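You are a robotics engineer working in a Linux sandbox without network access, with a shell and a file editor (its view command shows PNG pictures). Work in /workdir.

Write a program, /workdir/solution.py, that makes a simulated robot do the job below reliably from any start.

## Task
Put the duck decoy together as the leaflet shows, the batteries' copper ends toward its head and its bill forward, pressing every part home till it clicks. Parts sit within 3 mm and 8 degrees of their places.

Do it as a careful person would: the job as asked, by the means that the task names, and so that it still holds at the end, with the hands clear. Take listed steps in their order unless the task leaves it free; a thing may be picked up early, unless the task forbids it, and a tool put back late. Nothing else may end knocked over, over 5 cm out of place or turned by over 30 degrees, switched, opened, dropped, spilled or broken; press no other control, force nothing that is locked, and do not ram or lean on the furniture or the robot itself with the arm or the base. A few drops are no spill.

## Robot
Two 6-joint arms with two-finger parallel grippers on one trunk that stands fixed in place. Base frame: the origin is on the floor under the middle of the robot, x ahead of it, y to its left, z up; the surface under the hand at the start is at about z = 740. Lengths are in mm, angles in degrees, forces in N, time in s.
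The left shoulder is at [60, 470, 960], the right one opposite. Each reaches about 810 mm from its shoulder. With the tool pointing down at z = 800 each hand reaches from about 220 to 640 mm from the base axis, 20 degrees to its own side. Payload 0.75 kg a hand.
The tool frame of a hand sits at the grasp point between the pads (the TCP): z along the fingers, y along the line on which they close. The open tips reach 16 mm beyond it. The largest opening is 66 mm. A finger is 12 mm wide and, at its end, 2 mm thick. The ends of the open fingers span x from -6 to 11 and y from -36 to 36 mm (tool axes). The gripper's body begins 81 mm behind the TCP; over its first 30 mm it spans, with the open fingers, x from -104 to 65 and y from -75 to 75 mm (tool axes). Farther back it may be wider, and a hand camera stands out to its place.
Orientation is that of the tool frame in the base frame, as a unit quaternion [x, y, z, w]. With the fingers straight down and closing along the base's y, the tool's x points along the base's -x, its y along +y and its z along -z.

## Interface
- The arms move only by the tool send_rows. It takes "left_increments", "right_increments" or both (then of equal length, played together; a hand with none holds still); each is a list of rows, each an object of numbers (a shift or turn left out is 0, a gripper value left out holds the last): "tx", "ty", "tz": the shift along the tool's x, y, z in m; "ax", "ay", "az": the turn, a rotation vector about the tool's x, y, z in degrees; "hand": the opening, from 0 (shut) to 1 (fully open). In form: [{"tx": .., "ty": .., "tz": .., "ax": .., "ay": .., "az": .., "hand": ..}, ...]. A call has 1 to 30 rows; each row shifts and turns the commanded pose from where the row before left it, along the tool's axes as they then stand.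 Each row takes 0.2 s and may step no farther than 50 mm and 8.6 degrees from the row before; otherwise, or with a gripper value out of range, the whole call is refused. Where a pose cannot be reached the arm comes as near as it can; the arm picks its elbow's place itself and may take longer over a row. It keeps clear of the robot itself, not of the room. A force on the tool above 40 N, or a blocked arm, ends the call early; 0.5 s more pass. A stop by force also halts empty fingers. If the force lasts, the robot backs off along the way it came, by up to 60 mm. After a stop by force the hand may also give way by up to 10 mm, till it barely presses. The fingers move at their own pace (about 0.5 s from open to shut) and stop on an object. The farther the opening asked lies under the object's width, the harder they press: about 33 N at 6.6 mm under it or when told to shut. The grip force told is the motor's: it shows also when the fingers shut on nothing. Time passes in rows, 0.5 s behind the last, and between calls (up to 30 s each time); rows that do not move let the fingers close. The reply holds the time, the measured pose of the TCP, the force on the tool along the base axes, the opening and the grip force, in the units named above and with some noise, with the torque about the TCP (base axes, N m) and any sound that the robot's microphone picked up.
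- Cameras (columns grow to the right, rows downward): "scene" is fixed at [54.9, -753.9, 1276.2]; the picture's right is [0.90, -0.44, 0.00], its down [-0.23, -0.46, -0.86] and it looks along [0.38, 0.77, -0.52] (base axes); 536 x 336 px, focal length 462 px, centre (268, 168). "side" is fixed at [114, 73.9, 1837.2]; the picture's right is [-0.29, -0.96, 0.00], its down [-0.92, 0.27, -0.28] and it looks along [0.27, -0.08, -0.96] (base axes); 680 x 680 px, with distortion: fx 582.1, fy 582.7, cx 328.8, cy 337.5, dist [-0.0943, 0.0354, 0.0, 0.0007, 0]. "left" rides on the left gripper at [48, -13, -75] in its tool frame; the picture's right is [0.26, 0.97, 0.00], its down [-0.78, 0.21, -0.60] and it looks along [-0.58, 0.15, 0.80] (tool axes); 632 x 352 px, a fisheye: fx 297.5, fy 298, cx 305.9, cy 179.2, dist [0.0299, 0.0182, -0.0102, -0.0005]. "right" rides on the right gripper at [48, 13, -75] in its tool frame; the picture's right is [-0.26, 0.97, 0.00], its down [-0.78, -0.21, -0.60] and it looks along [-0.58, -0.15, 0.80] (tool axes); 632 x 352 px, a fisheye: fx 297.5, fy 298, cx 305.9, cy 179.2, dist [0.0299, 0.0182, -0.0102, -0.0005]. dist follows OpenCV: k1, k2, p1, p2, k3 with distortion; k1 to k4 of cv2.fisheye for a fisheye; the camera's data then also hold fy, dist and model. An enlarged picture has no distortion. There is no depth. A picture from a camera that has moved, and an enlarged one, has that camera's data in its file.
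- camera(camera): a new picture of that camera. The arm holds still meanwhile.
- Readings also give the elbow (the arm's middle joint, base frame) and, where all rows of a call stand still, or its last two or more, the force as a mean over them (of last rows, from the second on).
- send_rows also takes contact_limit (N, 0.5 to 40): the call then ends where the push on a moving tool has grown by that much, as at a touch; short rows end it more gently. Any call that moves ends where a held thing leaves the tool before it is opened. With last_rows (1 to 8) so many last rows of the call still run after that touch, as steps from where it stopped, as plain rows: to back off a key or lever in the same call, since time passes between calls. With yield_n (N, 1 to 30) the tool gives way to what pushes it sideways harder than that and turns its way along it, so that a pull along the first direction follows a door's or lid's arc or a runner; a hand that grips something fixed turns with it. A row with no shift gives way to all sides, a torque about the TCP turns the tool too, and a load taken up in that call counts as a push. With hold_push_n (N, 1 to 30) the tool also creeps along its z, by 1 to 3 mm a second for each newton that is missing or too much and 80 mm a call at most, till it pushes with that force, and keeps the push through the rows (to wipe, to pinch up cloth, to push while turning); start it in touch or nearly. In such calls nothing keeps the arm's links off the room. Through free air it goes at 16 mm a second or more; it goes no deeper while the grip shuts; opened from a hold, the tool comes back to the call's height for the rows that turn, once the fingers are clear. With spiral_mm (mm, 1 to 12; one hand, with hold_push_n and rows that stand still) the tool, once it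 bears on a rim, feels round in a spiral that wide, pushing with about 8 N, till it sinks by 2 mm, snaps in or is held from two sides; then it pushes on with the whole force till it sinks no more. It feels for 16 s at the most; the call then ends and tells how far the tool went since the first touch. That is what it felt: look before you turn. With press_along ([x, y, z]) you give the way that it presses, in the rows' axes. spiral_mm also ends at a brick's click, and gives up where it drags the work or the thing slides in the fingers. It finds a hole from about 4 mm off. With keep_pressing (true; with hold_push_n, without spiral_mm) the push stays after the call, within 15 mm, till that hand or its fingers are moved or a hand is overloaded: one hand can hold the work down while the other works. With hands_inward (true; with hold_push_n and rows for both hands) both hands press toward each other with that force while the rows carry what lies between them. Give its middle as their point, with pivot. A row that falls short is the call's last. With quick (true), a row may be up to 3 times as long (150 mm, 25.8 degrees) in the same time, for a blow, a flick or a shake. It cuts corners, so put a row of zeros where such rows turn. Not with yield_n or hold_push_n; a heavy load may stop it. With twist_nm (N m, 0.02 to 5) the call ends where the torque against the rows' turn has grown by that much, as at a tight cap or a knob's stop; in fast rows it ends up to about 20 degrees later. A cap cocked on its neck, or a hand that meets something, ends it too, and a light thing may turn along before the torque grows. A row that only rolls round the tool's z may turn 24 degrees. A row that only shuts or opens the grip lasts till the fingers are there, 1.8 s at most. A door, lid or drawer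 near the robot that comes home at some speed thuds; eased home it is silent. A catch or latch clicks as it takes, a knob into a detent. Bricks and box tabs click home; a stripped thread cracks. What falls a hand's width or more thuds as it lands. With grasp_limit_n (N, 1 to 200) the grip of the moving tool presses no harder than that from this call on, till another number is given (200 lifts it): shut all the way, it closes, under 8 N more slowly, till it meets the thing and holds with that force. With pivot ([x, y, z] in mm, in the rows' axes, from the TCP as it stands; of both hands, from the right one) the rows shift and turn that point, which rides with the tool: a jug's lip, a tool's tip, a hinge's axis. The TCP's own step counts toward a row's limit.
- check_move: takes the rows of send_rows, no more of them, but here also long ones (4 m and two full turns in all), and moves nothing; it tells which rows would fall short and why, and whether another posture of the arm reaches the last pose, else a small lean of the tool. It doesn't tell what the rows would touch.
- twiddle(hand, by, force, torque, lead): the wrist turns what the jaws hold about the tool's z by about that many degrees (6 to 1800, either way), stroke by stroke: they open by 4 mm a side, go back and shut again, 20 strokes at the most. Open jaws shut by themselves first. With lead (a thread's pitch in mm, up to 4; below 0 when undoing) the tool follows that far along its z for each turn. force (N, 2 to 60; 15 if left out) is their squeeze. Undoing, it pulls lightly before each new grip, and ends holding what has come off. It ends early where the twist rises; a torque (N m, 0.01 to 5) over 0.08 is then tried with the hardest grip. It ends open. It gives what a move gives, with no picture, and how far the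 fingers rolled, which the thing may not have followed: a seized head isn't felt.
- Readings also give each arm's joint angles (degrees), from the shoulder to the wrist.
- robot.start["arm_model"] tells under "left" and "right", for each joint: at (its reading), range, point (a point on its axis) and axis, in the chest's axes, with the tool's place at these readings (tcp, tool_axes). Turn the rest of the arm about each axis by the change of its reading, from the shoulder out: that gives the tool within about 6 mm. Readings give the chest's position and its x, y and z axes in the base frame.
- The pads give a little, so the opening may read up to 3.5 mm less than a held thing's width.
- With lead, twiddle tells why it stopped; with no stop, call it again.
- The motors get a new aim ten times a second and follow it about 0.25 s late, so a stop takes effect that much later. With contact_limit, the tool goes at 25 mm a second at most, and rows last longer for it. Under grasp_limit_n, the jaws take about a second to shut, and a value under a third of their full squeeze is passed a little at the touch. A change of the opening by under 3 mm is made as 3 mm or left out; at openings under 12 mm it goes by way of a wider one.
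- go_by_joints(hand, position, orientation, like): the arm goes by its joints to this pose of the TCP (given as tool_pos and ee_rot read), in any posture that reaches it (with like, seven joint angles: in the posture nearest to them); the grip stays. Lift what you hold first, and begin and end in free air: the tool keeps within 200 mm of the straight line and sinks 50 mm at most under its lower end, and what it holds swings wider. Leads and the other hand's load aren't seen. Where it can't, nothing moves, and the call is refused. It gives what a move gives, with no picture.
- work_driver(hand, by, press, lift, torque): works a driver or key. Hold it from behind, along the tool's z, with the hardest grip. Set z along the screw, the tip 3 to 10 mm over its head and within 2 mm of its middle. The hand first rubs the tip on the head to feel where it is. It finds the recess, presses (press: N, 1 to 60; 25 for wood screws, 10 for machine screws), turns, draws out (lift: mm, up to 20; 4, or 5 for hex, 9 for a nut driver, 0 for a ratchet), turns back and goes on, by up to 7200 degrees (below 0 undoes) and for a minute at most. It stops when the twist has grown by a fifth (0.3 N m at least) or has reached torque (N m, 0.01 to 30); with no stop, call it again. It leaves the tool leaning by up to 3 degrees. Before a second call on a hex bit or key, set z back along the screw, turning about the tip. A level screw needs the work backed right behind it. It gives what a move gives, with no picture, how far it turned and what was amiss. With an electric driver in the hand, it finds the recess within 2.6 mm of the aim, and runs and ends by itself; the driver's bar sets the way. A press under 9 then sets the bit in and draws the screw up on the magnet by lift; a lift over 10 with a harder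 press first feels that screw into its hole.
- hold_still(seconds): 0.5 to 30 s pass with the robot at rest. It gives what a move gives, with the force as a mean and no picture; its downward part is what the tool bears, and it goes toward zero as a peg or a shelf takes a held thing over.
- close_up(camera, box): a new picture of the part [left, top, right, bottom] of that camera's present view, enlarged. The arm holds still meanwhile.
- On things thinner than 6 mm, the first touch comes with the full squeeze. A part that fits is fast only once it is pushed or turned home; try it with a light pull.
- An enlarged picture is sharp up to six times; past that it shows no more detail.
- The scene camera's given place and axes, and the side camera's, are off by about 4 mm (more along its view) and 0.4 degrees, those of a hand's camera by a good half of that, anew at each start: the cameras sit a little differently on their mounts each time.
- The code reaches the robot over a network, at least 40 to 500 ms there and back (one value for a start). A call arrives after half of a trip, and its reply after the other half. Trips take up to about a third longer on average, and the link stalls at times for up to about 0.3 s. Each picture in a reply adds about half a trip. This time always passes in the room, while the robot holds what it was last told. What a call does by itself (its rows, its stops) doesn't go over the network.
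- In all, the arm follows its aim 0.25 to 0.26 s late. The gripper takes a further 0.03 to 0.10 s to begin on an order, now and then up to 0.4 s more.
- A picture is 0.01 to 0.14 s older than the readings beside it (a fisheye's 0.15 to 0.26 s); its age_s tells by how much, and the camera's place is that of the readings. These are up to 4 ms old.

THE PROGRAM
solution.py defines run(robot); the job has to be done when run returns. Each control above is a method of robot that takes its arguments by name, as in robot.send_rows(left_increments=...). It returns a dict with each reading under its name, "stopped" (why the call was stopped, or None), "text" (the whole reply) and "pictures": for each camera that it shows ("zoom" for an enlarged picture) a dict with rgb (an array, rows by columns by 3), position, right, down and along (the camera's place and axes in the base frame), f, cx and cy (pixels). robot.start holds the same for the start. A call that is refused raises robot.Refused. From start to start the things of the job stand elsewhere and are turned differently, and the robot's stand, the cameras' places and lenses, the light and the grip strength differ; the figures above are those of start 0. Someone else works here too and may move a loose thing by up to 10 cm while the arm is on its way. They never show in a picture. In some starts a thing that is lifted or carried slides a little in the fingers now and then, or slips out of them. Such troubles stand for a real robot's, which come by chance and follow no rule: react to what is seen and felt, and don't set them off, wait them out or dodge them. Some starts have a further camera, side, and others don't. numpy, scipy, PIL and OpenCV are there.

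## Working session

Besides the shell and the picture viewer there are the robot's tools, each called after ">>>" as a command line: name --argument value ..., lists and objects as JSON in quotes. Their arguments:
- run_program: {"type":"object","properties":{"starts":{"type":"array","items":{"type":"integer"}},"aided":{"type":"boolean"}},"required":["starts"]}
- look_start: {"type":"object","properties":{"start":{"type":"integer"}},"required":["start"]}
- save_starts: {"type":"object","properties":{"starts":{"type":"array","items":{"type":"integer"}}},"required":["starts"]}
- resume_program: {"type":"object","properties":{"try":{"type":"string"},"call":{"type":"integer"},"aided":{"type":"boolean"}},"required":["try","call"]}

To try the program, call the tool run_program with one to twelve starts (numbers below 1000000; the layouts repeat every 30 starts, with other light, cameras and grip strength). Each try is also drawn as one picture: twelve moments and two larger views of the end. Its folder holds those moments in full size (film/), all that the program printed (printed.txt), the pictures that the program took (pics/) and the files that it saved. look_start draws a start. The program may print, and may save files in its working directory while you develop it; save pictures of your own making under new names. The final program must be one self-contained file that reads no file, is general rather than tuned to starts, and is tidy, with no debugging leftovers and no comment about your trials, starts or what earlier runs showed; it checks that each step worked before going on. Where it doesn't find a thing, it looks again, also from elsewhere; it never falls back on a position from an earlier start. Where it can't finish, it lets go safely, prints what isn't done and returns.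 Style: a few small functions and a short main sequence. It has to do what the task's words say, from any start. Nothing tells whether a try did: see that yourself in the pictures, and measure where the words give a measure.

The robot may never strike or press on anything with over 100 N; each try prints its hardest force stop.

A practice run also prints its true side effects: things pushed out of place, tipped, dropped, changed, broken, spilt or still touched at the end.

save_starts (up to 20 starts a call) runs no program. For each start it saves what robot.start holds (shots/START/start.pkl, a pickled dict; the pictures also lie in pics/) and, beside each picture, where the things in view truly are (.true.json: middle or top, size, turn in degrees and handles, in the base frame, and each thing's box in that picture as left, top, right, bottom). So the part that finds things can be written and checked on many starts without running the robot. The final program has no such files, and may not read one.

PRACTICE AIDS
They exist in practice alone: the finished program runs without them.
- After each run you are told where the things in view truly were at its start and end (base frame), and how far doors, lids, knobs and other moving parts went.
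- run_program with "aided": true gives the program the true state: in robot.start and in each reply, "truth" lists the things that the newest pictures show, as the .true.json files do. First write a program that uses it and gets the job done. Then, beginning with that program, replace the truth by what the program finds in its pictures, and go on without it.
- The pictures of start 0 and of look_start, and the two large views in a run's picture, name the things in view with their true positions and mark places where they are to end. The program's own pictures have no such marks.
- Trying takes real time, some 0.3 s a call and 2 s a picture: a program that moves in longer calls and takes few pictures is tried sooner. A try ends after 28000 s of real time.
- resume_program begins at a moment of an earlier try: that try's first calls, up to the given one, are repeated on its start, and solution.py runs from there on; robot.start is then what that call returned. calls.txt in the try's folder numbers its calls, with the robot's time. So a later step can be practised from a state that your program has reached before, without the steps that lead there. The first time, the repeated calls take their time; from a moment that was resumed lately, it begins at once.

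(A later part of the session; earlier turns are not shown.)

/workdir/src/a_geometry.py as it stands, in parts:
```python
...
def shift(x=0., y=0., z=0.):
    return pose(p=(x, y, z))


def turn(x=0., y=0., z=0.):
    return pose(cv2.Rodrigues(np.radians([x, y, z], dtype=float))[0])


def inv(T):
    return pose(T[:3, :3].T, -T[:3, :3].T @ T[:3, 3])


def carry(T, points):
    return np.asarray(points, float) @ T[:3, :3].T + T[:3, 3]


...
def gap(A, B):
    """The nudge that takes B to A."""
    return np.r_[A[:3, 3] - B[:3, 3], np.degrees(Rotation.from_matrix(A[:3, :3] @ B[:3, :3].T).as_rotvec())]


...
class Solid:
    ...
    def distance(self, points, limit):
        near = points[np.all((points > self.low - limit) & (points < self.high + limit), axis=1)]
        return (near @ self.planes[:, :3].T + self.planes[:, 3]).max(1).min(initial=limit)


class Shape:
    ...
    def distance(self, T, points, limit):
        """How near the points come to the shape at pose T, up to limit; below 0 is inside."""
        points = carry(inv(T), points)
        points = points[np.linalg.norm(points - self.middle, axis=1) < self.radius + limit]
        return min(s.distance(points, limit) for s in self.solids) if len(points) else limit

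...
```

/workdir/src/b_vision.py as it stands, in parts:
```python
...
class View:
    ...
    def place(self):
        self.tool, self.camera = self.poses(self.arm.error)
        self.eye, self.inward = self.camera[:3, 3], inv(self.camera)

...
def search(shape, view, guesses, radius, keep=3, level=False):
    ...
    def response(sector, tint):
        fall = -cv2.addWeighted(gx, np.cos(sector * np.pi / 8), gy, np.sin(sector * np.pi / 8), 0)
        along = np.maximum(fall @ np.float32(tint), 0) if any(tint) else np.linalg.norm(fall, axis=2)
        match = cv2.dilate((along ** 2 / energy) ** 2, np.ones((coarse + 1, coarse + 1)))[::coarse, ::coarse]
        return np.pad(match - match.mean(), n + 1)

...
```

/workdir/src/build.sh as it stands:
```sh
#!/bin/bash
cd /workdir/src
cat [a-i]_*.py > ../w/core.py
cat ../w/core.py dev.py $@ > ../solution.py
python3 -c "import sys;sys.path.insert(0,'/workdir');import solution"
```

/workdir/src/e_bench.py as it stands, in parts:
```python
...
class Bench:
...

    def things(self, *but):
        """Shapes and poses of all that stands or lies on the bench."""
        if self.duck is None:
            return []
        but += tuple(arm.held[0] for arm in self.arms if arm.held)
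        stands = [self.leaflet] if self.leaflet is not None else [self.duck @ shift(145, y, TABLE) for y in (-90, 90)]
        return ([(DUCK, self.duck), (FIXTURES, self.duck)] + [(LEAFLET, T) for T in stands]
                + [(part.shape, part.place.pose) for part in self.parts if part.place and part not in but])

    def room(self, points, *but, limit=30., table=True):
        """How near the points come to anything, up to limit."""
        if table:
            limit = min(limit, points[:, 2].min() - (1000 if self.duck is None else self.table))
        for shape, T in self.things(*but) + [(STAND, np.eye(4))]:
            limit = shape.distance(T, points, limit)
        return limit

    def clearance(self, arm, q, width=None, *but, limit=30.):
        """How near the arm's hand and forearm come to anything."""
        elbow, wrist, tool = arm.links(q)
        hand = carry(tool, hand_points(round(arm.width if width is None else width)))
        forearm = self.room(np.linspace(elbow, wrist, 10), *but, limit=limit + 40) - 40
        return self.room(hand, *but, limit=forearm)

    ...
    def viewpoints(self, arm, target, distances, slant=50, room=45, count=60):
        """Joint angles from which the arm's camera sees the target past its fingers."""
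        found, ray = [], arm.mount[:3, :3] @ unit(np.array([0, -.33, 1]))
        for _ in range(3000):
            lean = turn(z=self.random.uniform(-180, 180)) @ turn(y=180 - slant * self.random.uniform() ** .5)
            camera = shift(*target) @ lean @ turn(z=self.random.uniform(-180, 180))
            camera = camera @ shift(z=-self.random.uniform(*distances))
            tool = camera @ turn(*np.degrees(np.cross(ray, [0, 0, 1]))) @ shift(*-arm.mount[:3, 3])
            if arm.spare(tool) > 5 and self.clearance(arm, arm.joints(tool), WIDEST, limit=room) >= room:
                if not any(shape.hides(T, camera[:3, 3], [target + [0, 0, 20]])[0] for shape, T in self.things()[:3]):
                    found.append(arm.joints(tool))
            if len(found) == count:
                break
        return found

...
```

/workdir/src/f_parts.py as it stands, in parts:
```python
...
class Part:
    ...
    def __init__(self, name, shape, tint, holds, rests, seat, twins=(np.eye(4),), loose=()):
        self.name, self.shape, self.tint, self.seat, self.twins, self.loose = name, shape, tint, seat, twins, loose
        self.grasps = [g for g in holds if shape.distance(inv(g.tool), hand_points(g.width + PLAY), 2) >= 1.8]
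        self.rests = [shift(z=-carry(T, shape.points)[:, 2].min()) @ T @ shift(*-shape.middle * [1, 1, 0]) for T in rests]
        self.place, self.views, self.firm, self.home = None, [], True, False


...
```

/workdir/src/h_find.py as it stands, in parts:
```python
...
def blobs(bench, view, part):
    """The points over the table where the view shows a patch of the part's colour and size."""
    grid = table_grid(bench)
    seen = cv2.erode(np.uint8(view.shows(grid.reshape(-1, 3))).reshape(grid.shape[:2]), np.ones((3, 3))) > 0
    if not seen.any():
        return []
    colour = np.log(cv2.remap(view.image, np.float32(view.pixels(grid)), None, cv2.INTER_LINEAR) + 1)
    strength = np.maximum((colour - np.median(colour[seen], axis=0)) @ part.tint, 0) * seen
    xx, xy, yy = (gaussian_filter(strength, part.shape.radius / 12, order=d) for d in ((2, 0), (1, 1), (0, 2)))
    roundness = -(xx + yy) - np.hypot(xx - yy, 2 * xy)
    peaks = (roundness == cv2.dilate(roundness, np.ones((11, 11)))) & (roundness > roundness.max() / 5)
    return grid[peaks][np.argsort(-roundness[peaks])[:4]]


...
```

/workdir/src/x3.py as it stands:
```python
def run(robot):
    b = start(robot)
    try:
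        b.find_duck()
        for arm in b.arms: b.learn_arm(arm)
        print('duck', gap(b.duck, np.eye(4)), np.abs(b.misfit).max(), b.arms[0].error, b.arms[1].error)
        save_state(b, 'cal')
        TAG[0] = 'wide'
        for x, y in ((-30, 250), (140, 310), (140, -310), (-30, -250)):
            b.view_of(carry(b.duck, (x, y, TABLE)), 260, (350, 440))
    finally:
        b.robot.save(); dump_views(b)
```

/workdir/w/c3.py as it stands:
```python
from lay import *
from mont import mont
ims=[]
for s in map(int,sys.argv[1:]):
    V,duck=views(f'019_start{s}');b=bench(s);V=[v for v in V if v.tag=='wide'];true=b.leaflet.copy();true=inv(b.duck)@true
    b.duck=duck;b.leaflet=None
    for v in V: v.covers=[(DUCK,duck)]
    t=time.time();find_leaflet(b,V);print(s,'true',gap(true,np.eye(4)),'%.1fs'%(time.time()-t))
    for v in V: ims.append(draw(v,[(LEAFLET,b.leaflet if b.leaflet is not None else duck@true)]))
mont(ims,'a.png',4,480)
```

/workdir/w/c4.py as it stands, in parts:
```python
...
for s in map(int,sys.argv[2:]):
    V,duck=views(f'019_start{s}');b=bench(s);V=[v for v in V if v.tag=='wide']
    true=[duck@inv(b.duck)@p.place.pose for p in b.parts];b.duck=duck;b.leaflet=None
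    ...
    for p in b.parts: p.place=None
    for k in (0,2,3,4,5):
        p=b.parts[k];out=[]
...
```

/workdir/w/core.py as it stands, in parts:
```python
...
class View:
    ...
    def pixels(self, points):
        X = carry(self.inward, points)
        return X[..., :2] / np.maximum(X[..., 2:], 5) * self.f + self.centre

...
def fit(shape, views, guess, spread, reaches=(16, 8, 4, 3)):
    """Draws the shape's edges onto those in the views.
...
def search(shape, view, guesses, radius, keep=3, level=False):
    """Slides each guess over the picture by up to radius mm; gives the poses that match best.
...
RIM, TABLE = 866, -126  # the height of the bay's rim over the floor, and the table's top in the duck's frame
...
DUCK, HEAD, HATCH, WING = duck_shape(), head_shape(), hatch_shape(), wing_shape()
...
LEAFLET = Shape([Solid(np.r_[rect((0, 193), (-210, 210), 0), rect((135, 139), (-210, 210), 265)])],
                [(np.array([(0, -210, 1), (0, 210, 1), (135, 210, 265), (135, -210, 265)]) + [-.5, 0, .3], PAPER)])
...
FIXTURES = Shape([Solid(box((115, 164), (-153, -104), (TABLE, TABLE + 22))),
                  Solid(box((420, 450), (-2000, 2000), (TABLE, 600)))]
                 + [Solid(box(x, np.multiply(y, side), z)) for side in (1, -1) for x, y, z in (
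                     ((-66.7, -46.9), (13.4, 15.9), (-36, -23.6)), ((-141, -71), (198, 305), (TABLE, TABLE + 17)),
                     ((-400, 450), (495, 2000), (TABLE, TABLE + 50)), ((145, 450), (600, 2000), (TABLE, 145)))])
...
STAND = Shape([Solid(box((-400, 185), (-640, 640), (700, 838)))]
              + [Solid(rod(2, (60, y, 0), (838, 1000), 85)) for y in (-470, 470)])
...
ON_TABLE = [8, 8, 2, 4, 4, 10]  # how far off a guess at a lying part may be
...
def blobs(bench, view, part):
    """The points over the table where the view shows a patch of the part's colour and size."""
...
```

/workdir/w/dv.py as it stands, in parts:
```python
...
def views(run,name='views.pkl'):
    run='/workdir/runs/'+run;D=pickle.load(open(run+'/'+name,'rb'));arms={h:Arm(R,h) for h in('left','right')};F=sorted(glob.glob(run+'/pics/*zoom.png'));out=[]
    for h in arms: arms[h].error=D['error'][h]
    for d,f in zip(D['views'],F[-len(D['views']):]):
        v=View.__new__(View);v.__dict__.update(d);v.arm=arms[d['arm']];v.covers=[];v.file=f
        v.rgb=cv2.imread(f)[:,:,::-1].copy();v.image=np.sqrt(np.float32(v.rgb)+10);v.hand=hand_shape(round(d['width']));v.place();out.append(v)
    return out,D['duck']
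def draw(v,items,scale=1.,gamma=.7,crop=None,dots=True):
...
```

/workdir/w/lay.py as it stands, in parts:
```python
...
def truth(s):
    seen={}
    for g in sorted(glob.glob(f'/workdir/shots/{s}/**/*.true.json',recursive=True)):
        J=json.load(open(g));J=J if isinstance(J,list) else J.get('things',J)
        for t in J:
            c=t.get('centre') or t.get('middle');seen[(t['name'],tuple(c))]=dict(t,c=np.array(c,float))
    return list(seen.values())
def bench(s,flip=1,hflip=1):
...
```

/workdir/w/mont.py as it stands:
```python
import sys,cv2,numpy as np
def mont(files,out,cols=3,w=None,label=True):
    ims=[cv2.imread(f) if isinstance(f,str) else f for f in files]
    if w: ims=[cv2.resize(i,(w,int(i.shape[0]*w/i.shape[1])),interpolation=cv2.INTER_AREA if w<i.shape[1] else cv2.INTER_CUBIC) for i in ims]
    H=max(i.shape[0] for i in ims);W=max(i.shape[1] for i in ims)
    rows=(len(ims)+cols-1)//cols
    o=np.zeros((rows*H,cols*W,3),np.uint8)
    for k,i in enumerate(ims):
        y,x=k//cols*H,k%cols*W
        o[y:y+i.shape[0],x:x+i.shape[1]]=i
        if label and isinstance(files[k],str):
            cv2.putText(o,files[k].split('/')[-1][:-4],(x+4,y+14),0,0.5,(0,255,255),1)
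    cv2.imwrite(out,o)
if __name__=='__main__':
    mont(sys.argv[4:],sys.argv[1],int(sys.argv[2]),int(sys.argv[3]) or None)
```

View /workdir/w/a.png

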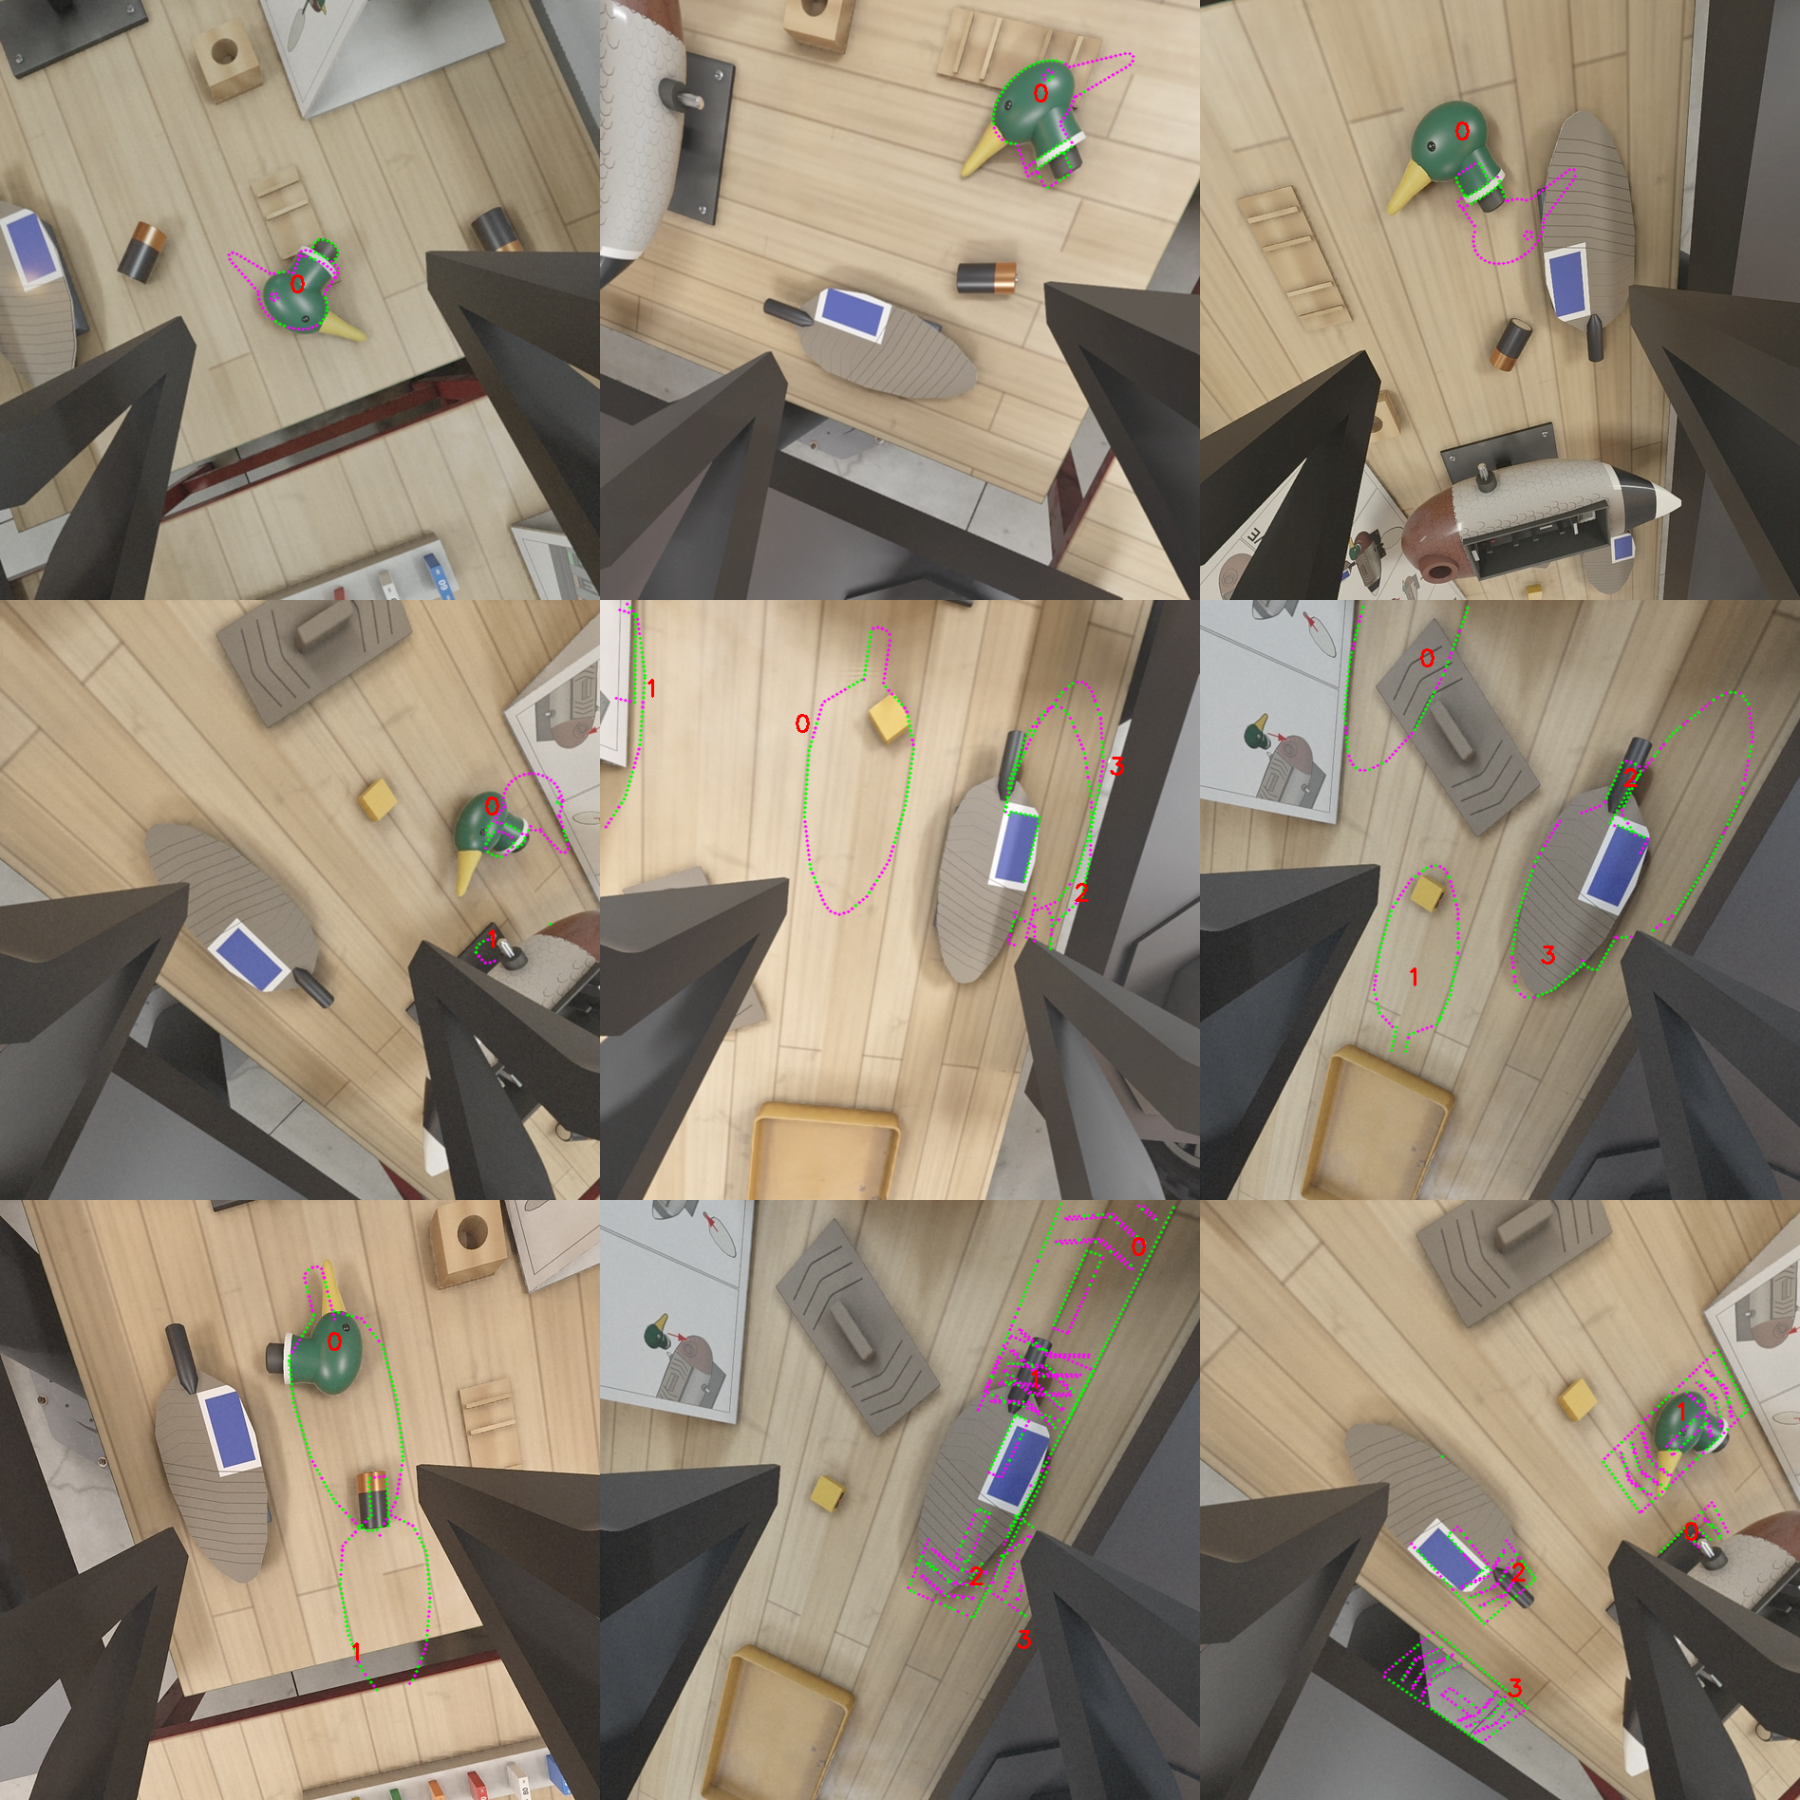

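```bash
cd /workdir/src; python3 - <<'E'
s=open('b_vision.py').read()
s=s.replace('''        along = np.maximum(fall @ np.float32(tint), 0) if any(tint) else np.linalg.norm(fall, axis=2)
''','''        along = np.linalg.norm(fall, axis=2)
        along = np.clip(3 * fall @ np.float32(tint), 0, along) if any(tint) else along
''')
open('b_vision.py','w').write(s)
s=open('h_find.py').read()
s=s.replace("strength = np.maximum((colour - np.median(colour[seen], axis=0)) @ part.tint, 0) * seen","strength = np.clip((colour - np.median(colour[seen], axis=0)) @ part.tint, 0, 25 / part.shape.radius) * seen")
s=s.replace("[:4]]","[:5]]")
open('h_find.py','w').write(s)
s=open('e_bench.py').read()
a=s.index('    def things(');b=s.index('    def clearance(')
s=s[:a]+'''    def things(self, *but):
        """Shapes and poses of what has been found on the bench."""
        but += tuple(arm.held[0] for arm in self.arms if arm.held)
        return ([(shape, T) for shape, T in ((DUCK, self.duck), (LEAFLET, self.leaflet)) if T is not None]
                + [(part.shape, part.place.pose) for part in self.parts if part.place and part not in but])

    def room(self, points, *but, limit=30., table=True):
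        """How near the points come to anything, up to limit."""
        if self.duck is None:
            return min(limit, points[:, 2].min() - RIM - 135)
        if table:
            limit = min(limit, points[:, 2].min() - self.table)
        zones = [(FIXTURES, self.duck), (STAND, np.eye(4))]
        if self.leaflet is None:
            zones += [(LEAFLET, self.duck @ shift(145, y, TABLE)) for y in (-90, 90)]
        for shape, T in self.things(*but) + zones:
            limit = shape.distance(T, points, limit)
        return limit

'''+s[b:]
s=s.replace("for shape, T in self.things()[:3]):","for shape, T in self.things()[:2]):")
open('e_bench.py','w').write(s)
E
./build.sh x3.py; cd ../w; export OMP_NUM_THREADS=1 OPENBLAS_NUM_THREADS=1; python3 c4.py a.png 1 4 7 8  > l1.txt & python3 c4.py b.png 3 28 15 29 > l2.txt; wait; cat l1.txt l2.txt | sed 's/0\.[0-4][0-9]\/[0-9]* //g; s/  */ /g'
```

```text
 leaflet [ 195.39 9.81 -124.48 -0.04 0.01 -2.27] 0.78 310
1 battery 0.50/46 | | *0.89/57 0.60/35 *0.88/25 | *0.89/54 
1 receiver *0.88/41 | | 0.54/37 | 0.63/30 
1 hatch | *0.99/272 *0.99/272 | 0.51/251 | 0.35/312
1 head | | *0.87/99 | 
1 wing *0.96/169 | 0.52/128 0.58/102 | *0.95/85 0.52/157 | *0.94/177 0.51/68 
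 leaflet [ 186.24 54.48 -123.43 0.36 0.23 5.19] 0.83 327
4 battery 0.50/46 0.53/45 | | *1.00/53 *1.00/41 0.51/47 | *0.94/51 0.50/58 0.52/58 
4 receiver *0.91/32 | *0.87/31 | 0.71/31 0.73/33 0.55/38 | 0.67/36 
4 hatch *0.99/339 *0.99/339 | *1.00/230 *1.00/230 | | 
4 head | | *0.85/102 | MISS 
4 wing *0.96/149 | *0.99/157 | | *0.93/148 
 leaflet [ 161.72 74.15 -124.15 0.01 0.2 6.03] 0.79 352
7 battery | 0.50/32 | *0.90/48 0.51/61 | *0.96/47 0.64/28 0.58/24 0.48/61
7 receiver *1.00/32 | *0.88/33 | 0.61/31 0.65/20 0.53/43 0.58/36 | *1.00/9 
7 hatch *0.99/341 | *0.99/295 | 0.54/103 | 
7 head | | MISS | * 
7 wing *0.95/179 0.54/106 | 0.51/124 0.65/77 0.57/115 0.70/83 | 0.63/125 | *0.92/155 0.94/47 0.62/114 MISS 
 leaflet [ 209.09 -0.26 -127.36 -0.26 0.14 0.27] 0.76 287
8 battery 0.51/41 | 0.53/40 | *1.00/44 *0.81/16 | *0.94/52 *0.97/38 
8 receiver *0.86/36 | 0.52/23 *0.85/34 | 0.70/33 | 0.64/33 0.61/31 
8 hatch *0.99/276 | *0.99/335 *0.99/335 | | 
8 head *0.87/93 | *0.92/85 | | 
8 wing *0.96/149 0.60/70 | 0.60/77 | 0.67/94 | *0.94/142 
 leaflet [ 209.63 4.19 -127.12 0. 0.34 0.11] 0.61 303
3 battery | 0.54/41 0.55/44 | 0.52/61 *0.90/58 *0.97/63 | *0.92/60 0.50/48 0.51/47 *0.96/52
3 receiver *0.91/33 | *0.88/40 0.50/30 | 0.70/27 0.56/32 0.56/41 | 0.59/39 0.52/29 
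3 hatch *0.99/195 | 0.75/185 | | 
3 head | | * | *0.97/97 
3 wing *0.98/179 0.66/83 | 0.50/140 0.61/138 | 0.61/110 | *0.98/158 0.55/110 0.62/99 
 leaflet [ 190.3 99.02 -124.73 0.17 -0.02 0.7 ] 0.71 336
28 battery 0.52/65 | 0.75/24 | 0.51/43 0.55/38 *0.96/50 MISS | 0.50/54 *0.98/46 0.52/52 0.53/47 *0.98/61
28 receiver *1.00/21 | | 0.53/34 0.50/28 0.52/31 0.52/33 0.55/33 | 0.52/44 0.53/32 0.57/23 0.55/33 0.52/42
28 hatch *0.95/248 *0.95/248 | *0.98/265 *0.97/265 | 0.51/234 | 
28 head | | *0.94/35 | *0.84/94 
28 wing *0.94/174 | 0.51/142 | *0.93/125 | *0.98/135 0.56/111 
 leaflet [ 159.28 43.87 -125.51 0.01 0.04 8.46] 0.38 303
15 battery | 0.56/25 0.53/36 0.50/26 | *0.90/62 0.60/52 MISS | *0.90/52 
15 receiver *1.00/29 | *0.86/37 | 0.68/41 0.53/43 | 0.66/29 0.43/47
15 hatch *0.98/277 | *1.00/356 *1.00/356 | | 
15 head | | * | *0.97/111 
15 wing *0.95/192 | 0.75/65 0.63/83 0.57/89 0.52/73 | 0.67/123 0.58/74 *1.00/76 0.64/119 0.62/71 | *0.94/173 0.63/134 
 leaflet [ 200.72 -31.45 -128.4 0.17 0.72 -0.2 ] 0.75 293
29 battery 0.53/45 | | 0.54/46 *0.91/66 *1.00/47 *1.00/47 | *0.97/58 0.54/70 
29 receiver *0.94/34 | *0.85/34 | 0.52/46 0.60/30 0.56/36 0.52/44 | 0.55/38 
29 hatch *0.99/261 | *0.96/341 *0.96/341 | 0.54/181 | 0.55/207 0.50/163
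29 head | | 0.54/94 MISS | *0.98/162 
29 wing *0.95/177 | *1.00/25 0.56/108 | 0.58/133 0.63/116 *0.99/77 | *0.96/146 
```

```bash
cd /workdir/w; export OMP_NUM_THREADS=1 OPENBLAS_NUM_THREADS=1; cat > c5.py <<'E'
from lay import *
from mont import mont
ims=[]
for s,j,k in ((4,3,4),(7,3,4),(7,2,4),(3,2,4),(15,2,4),(29,2,4)):
    V,duck=views(f'019_start{s}');b=bench(s);V=[v for v in V if v.tag=='wide']
    true=[duck@inv(b.duck)@p.place.pose for p in b.parts];b.duck=duck;b.leaflet=None
    for v in V: v.covers=[(DUCK,duck)]
    for p in b.parts: p.place=None
    v=V[j];p=b.parts[k];v.covers=b.things();B=blobs(b,v,p)[:1]
    pt=B[0];guesses = [shift(*pt[:2], b.table) @ turn(z=yaw) @ rest for rest in p.rests for yaw in range(0, 360, 10)]
    S=search(p.shape, v, guesses, 40, 8, level=True);print(s,pt-carry(true[k],HEAD.middle),[ '%.2f'%fit(HEAD,[v],T,ON_TABLE).share for T in S])
    m=fit(HEAD,[v],true[k],ON_TABLE);print(m.share,gap(m.pose,true[k]))
    im=draw(v,[(p.shape,S[0]),(p.shape,true[k])])
    for n,pt in enumerate(B): cv2.putText(im,str(n),tuple(v.pixels(pt).astype(int).tolist()),0,.8,(0,0,255),2)
    ims.append(im)
mont(ims,'a.png',3,600)
E
python3 c5.py
```

```text
4 [28.   -0.29 -8.44] ['0.45', '0.45', '0.29', '0.22', '0.25', '0.31', '0.26', '0.23']
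0.8130081300813008 [-0.15  0.56 -1.18 -4.25 -2.99  2.89]
7 [-16.89 -23.08  -5.5 ] ['0.21', '0.25', '0.22', '0.21', '0.17', '0.19', '0.22', '0.24']
0.9478260869565217 [-0.52  0.26 -2.04  1.91  1.69 -0.38]
7 [-16.89 -23.08  -5.5 ] ['0.22', '0.36', '0.23', '0.29', '0.25', '0.25', '0.21', '0.28']
0.9007633587786259 [-0.16  0.72 -2.51  1.38  1.03 -0.2 ]
3 [-21.04  21.96  -5.5 ] ['0.22', '0.21', '0.19', '0.97', '0.23', '0.23', '0.28', '0.22']
0.959349593495935 [-1.74  0.88 -2.28  0.63 -1.69  0.31]
15 [  9.72 -31.09  -5.5 ] ['0.34', '0.31', '0.31', '0.30', '0.32', '0.26', '0.26', '0.27']
0.9696969696969697 [-0.28  1.89 -0.45  2.42  1.85  0.76]
29 [ 19.2   23.84 -13.  ] ['0.50', '0.56', '0.54', '0.43', '0.36', '0.97', '0.97', '0.29']
0.9591836734693877 [-2.77 -1.71 -1.62 -1.08  1.28 -0.66]
```

View /workdir/w/a.png

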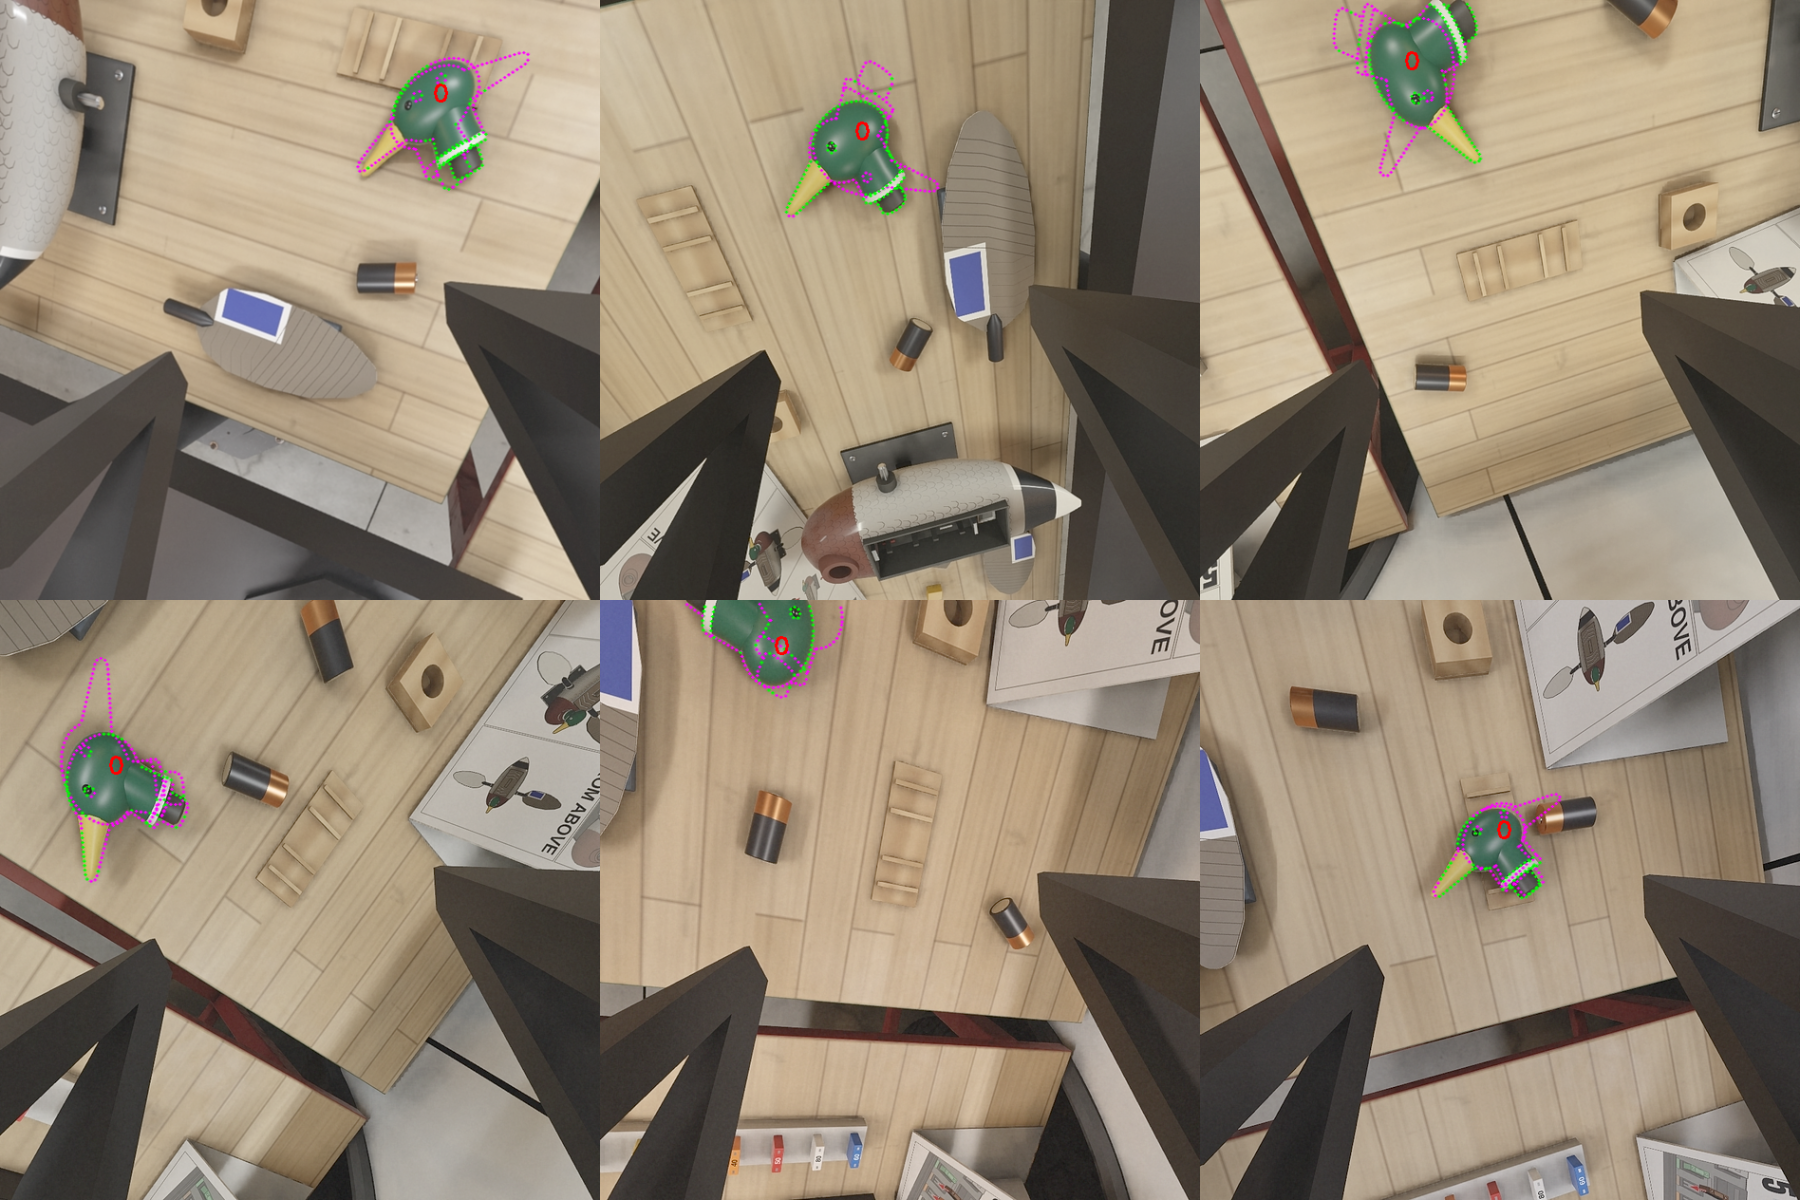

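```bash
cd /workdir/src; python3 - <<'E'
s=open('f_parts.py').read()
s=s.replace("""        self.rests = [shift(z=-carry(T, shape.points)[:, 2].min()) @ T @ shift(*-shape.middle * [1, 1, 0]) for T in rests]
""","""        rests = [T @ shift(*-shape.middle) for T in rests]
        self.rests = [shift(z=-carry(T, shape.points)[:, 2].min()) @ T for T in rests]
""")
open('f_parts.py','w').write(s)
E
./build.sh x3.py; cd ../w; export OMP_NUM_THREADS=1 OPENBLAS_NUM_THREADS=1; sed -i 's/for k in (0,2,3,4,5)/for k in (4,)/' c4.py; python3 c4.py a.png 1 4 7 8  > l1.txt & python3 c4.py b.png 3 28 15 29 > l2.txt; wait; cat l1.txt l2.txt | grep -v leaf| sed 's/0\.[0-4][0-9]\/[0-9]* //g; s/  */ /g'; cat ../runs/019_start29/printed.txt | tail -3; python3 - <<'E'
from lay import *
for s in range(30):
    T=truth(s);b=bench(s)
    print(s,'duck',b.duck[:2,3].round(),' '.join('%s(%.0f,%.0f,z%.0f,y%.0f,t%.0f)'%(t['name'].split()[-1][:4],*(t['c']-b.duck[:3,3]*[1,1,0]),t['yaw'],t['tilt']) for t in T if any(k in t['name'] for k in('decoy battery','receiver','hatch','duck head'))))
E
```

```text
1 head | | *0.87/99 | *0.91/45 
4 head | | *0.86/102 | *0.82/125 
7 head | | *0.90/131 | *0.95/115 
8 head *0.87/93 | *0.92/85 | | 
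3 head | | *0.97/123 | *0.98/97 
28 head | | *0.91/35 | *0.92/93 
15 head | | | *0.97/110 
29 head | | *0.98/96 | *0.98/162 
duck [370.6  43.6 864.4   0.    0.   -0.5] 9.009655051891682 [-1.8  0.2 -0.7  2.8  3.9 -0.6 -0.3 -0.5  1.1  0.2  0.  -0. ] [ 0.7  0.1  0.2 -1.  -0.5  4.3 -0.9 -2.  -0.8 -0.  -0.1  0. ]
STATE cal call 38 time 98.1 real 89
calls 47 real 101 s robot 114.0
0 duck [422.  -5.] batt(69,-307,z753,y-63,t0) batt(104,-179,z753,y171,t0) rece(-16,265,z747,y93,t90) hatc(52,389,z752,y102,t0) head(0,-171,z759,y92,t87)
1 duck [372. 145.] batt(6,-262,z753,y44,t0) batt(298,-374,z753,y-86,t0) rece(0,143,z747,y45,t90) hatc(140,369,z752,y-64,t0) head(141,-366,z758,y-58,t92)
2 duck [422.  95.] batt(-26,-233,z753,y115,t0) batt(-143,-64,z753,y-111,t0) rece(-24,155,z747,y11,t90) hatc(221,355,z752,y13,t0) head(144,-245,z765,y-95,t84)
3 duck [ 422. -105.] batt(70,-292,z753,y21,t0) batt(54,-175,z753,y156,t0) rece(67,341,z747,y-126,t90) hatc(117,160,z752,y-109,t0) head(5,-384,z759,y-78,t87)
4 duck [422. -55.] batt(-18,-331,z753,y-72,t0) batt(236,-340,z753,y173,t0) rece(37,154,z747,y-11,t90) hatc(20,353,z752,y59,t0) head(84,-318,z756,y133,t79)
5 duck [372. -55.] batt(-6,-217,z753,y149,t0) batt(171,-292,z757,y135,t45) rece(68,112,z747,y54,t90) hatc(145,367,z752,y8,t0) head(11,-352,z759,y102,t87)
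6 duck [422.  95.] batt(58,-325,z753,y-135,t0) batt(-15,-401,z753,y170,t0) rece(84,110,z747,y-143,t90) hatc(58,228,z752,y-116,t0) head(51,-161,z759,y-29,t87)
7 duck [372.  -5.] batt(-20,-172,z753,y52,t0) batt(225,-398,z753,y68,t47) rece(25,308,z747,y-10,t90) hatc(39,173,z752,y-33,t0) head(5,-331,z759,y21,t87)
8 duck [422. -55.] batt(-101,-91,z753,y-23,t0) batt(12,-302,z753,y-53,t0) rece(59,238,z747,y179,t90) hatc(99,364,z752,y-11,t0) head(111,129,z759,y-156,t87)
9 duck [422.  95.] batt(44,-277,z753,y-156,t0) batt(254,-393,z753,y-57,t0) rece(225,256,z747,y177,t90) hatc(88,173,z752,y4,t0) head(34,-141,z759,y-36,t87)
10 duck [422.  95.] batt(267,-300,z753,y-32,t0) batt(10,-274,z753,y-60,t0) rece(32,122,z747,y111,t90) hatc(58,300,z752,y-34,t0) head(18,-164,z759,y89,t87)
11 duck [372. 145.] batt(216,-254,z753,y-115,t0) batt(46,-345,z753,y119,t0) rece(94,116,z747,y160,t90) hatc(26,346,z752,y80,t0) head(54,-219,z759,y-134,t87)
12 duck [522.  95.] batt(32,-303,z753,y-10,t0) batt(-141,-72,z753,y99,t0) rece(-131,40,z747,y-61,t90) hatc(82,279,z752,y150,t0) head(135,-347,z759,y25,t89)
13 duck [422.  95.] batt(-95,-71,z753,y-70,t0) batt(24,-387,z753,y-96,t0) rece(-24,166,z747,y-145,t90) hatc(166,333,z752,y62,t0) head(63,-183,z759,y-39,t87)
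14 duck [422.  95.] batt(107,-242,z756,y-167,t6) batt(42,-178,z753,y-101,t0) rece(145,327,z747,y78,t90) hatc(74,159,z752,y-137,t0) head(29,-295,z759,y-58,t87)
15 duck [ 422. -155.] batt(23,-309,z753,y82,t0) batt(268,-350,z753,y-39,t0) rece(112,410,z747,y95,t90) hatc(33,298,z752,y10,t0) head(6,-163,z759,y72,t87)
16 duck [422.  95.] batt(43,-372,z753,y171,t0) batt(99,-211,z753,y-110,t0) rece(162,277,z747,y-95,t90) hatc(124,150,z752,y90,t0) head(12,137,z759,y-131,t87)
17 duck [ 422. -105.] batt(45,-165,z753,y16,t0) batt(10,-227,z753,y177,t0) rece(227,312,z747,y-144,t90) hatc(89,150,z752,y-3,t0) head(155,-307,z763,y65,t85)
18 duck [ 372. -105.] batt(-8,-365,z753,y172,t0) batt(50,-279,z753,y18,t0) rece(143,380,z747,y-99,t90) hatc(80,176,z752,y72,t0) head(50,-162,z759,y-61,t87)
19 duck [422.  95.] batt(9,-149,z753,y123,t0) batt(297,-334,z753,y31,t0) rece(118,288,z747,y166,t90) hatc(233,366,z752,y-109,t0) head(96,123,z759,y-159,t87)
20 duck [422.  95.] batt(182,-296,z755,y-170,t5) batt(-4,-234,z753,y-29,t0) rece(114,314,z747,y-88,t90) hatc(51,144,z752,y-157,t0) head(132,-403,z759,y-163,t87)
21 duck [472. 245.] batt(45,-105,z753,y3,t0) batt(69,-237,z753,y-156,t0) rece(60,124,z747,y93,t90) hatc(77,386,z752,y110,t0) head(46,-395,z759,y-135,t87)
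22 duck [472. -55.] batt(198,-394,z753,y-77,t0) batt(-17,-110,z753,y174,t0) rece(112,292,z747,y-170,t90) hatc(38,135,z752,y153,t0) head(28,-350,z759,y-179,t87)
23 duck [422.  95.] batt(10,-198,z753,y114,t0) batt(299,-293,z753,y-153,t0) rece(78,207,z747,y27,t90) hatc(268,382,z752,y-103,t0) head(22,-364,z759,y-21,t87)
24 duck [422.  95.] batt(190,-207,z753,y-60,t176) batt(56,-318,z753,y47,t0) rece(-28,302,z747,y-91,t90) hatc(68,188,z752,y-155,t0) head(262,-333,z759,y-177,t87)
25 duck [372.  -5.] batt(206,-363,z753,y77,t0) batt(57,-324,z753,y165,t0) rece(307,267,z747,y139,t90) hatc(25,165,z752,y-106,t0) head(17,-178,z759,y45,t87)
26 duck [372. 145.] batt(74,-348,z753,y-1,t0) batt(-6,-322,z753,y126,t0) rece(147,214,z747,y126,t90) hatc(54,197,z752,y78,t0) head(35,-151,z759,y-88,t87)
27 duck [372.  45.] batt(8,-142,z753,y99,t0) batt(-15,-368,z753,y-51,t0) rece(135,246,z747,y2,t90) hatc(69,136,z752,y145,t0) head(38,-245,z759,y21,t87)
28 duck [422. 195.] batt(55,-244,z753,y89,t0) batt(199,-185,z753,y132,t0) rece(143,77,z747,y76,t90) hatc(37,379,z752,y35,t0) head(17,-156,z759,y177,t87)
29 duck [372.  45.] batt(23,-172,z753,y167,t0) batt(204,-283,z753,y179,t0) rece(-18,384,z747,y48,t90) hatc(77,151,z752,y-14,t0) head(117,-318,z767,y-158,t94)
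```

```bash
cd /workdir/w; export OMP_NUM_THREADS=1 OPENBLAS_NUM_THREADS=1; sed -i 's/mont(ims,.a.png.,4,480)/mont(ims,"a.png",4,500)/' c3.py; python3 c3.py 15 3
```

```text
  leaflet [ 159.28   43.87 -125.51    0.01    0.04    8.46] 0.38 303
15 true [ 160.44   33.57 -126.      0.      0.      8.  ] 0.5s
  leaflet [ 209.63    4.19 -127.12    0.      0.34    0.11] 0.61 303
3 true [ 193.56   16.63 -126.      0.      0.      2.  ] 0.5s
```

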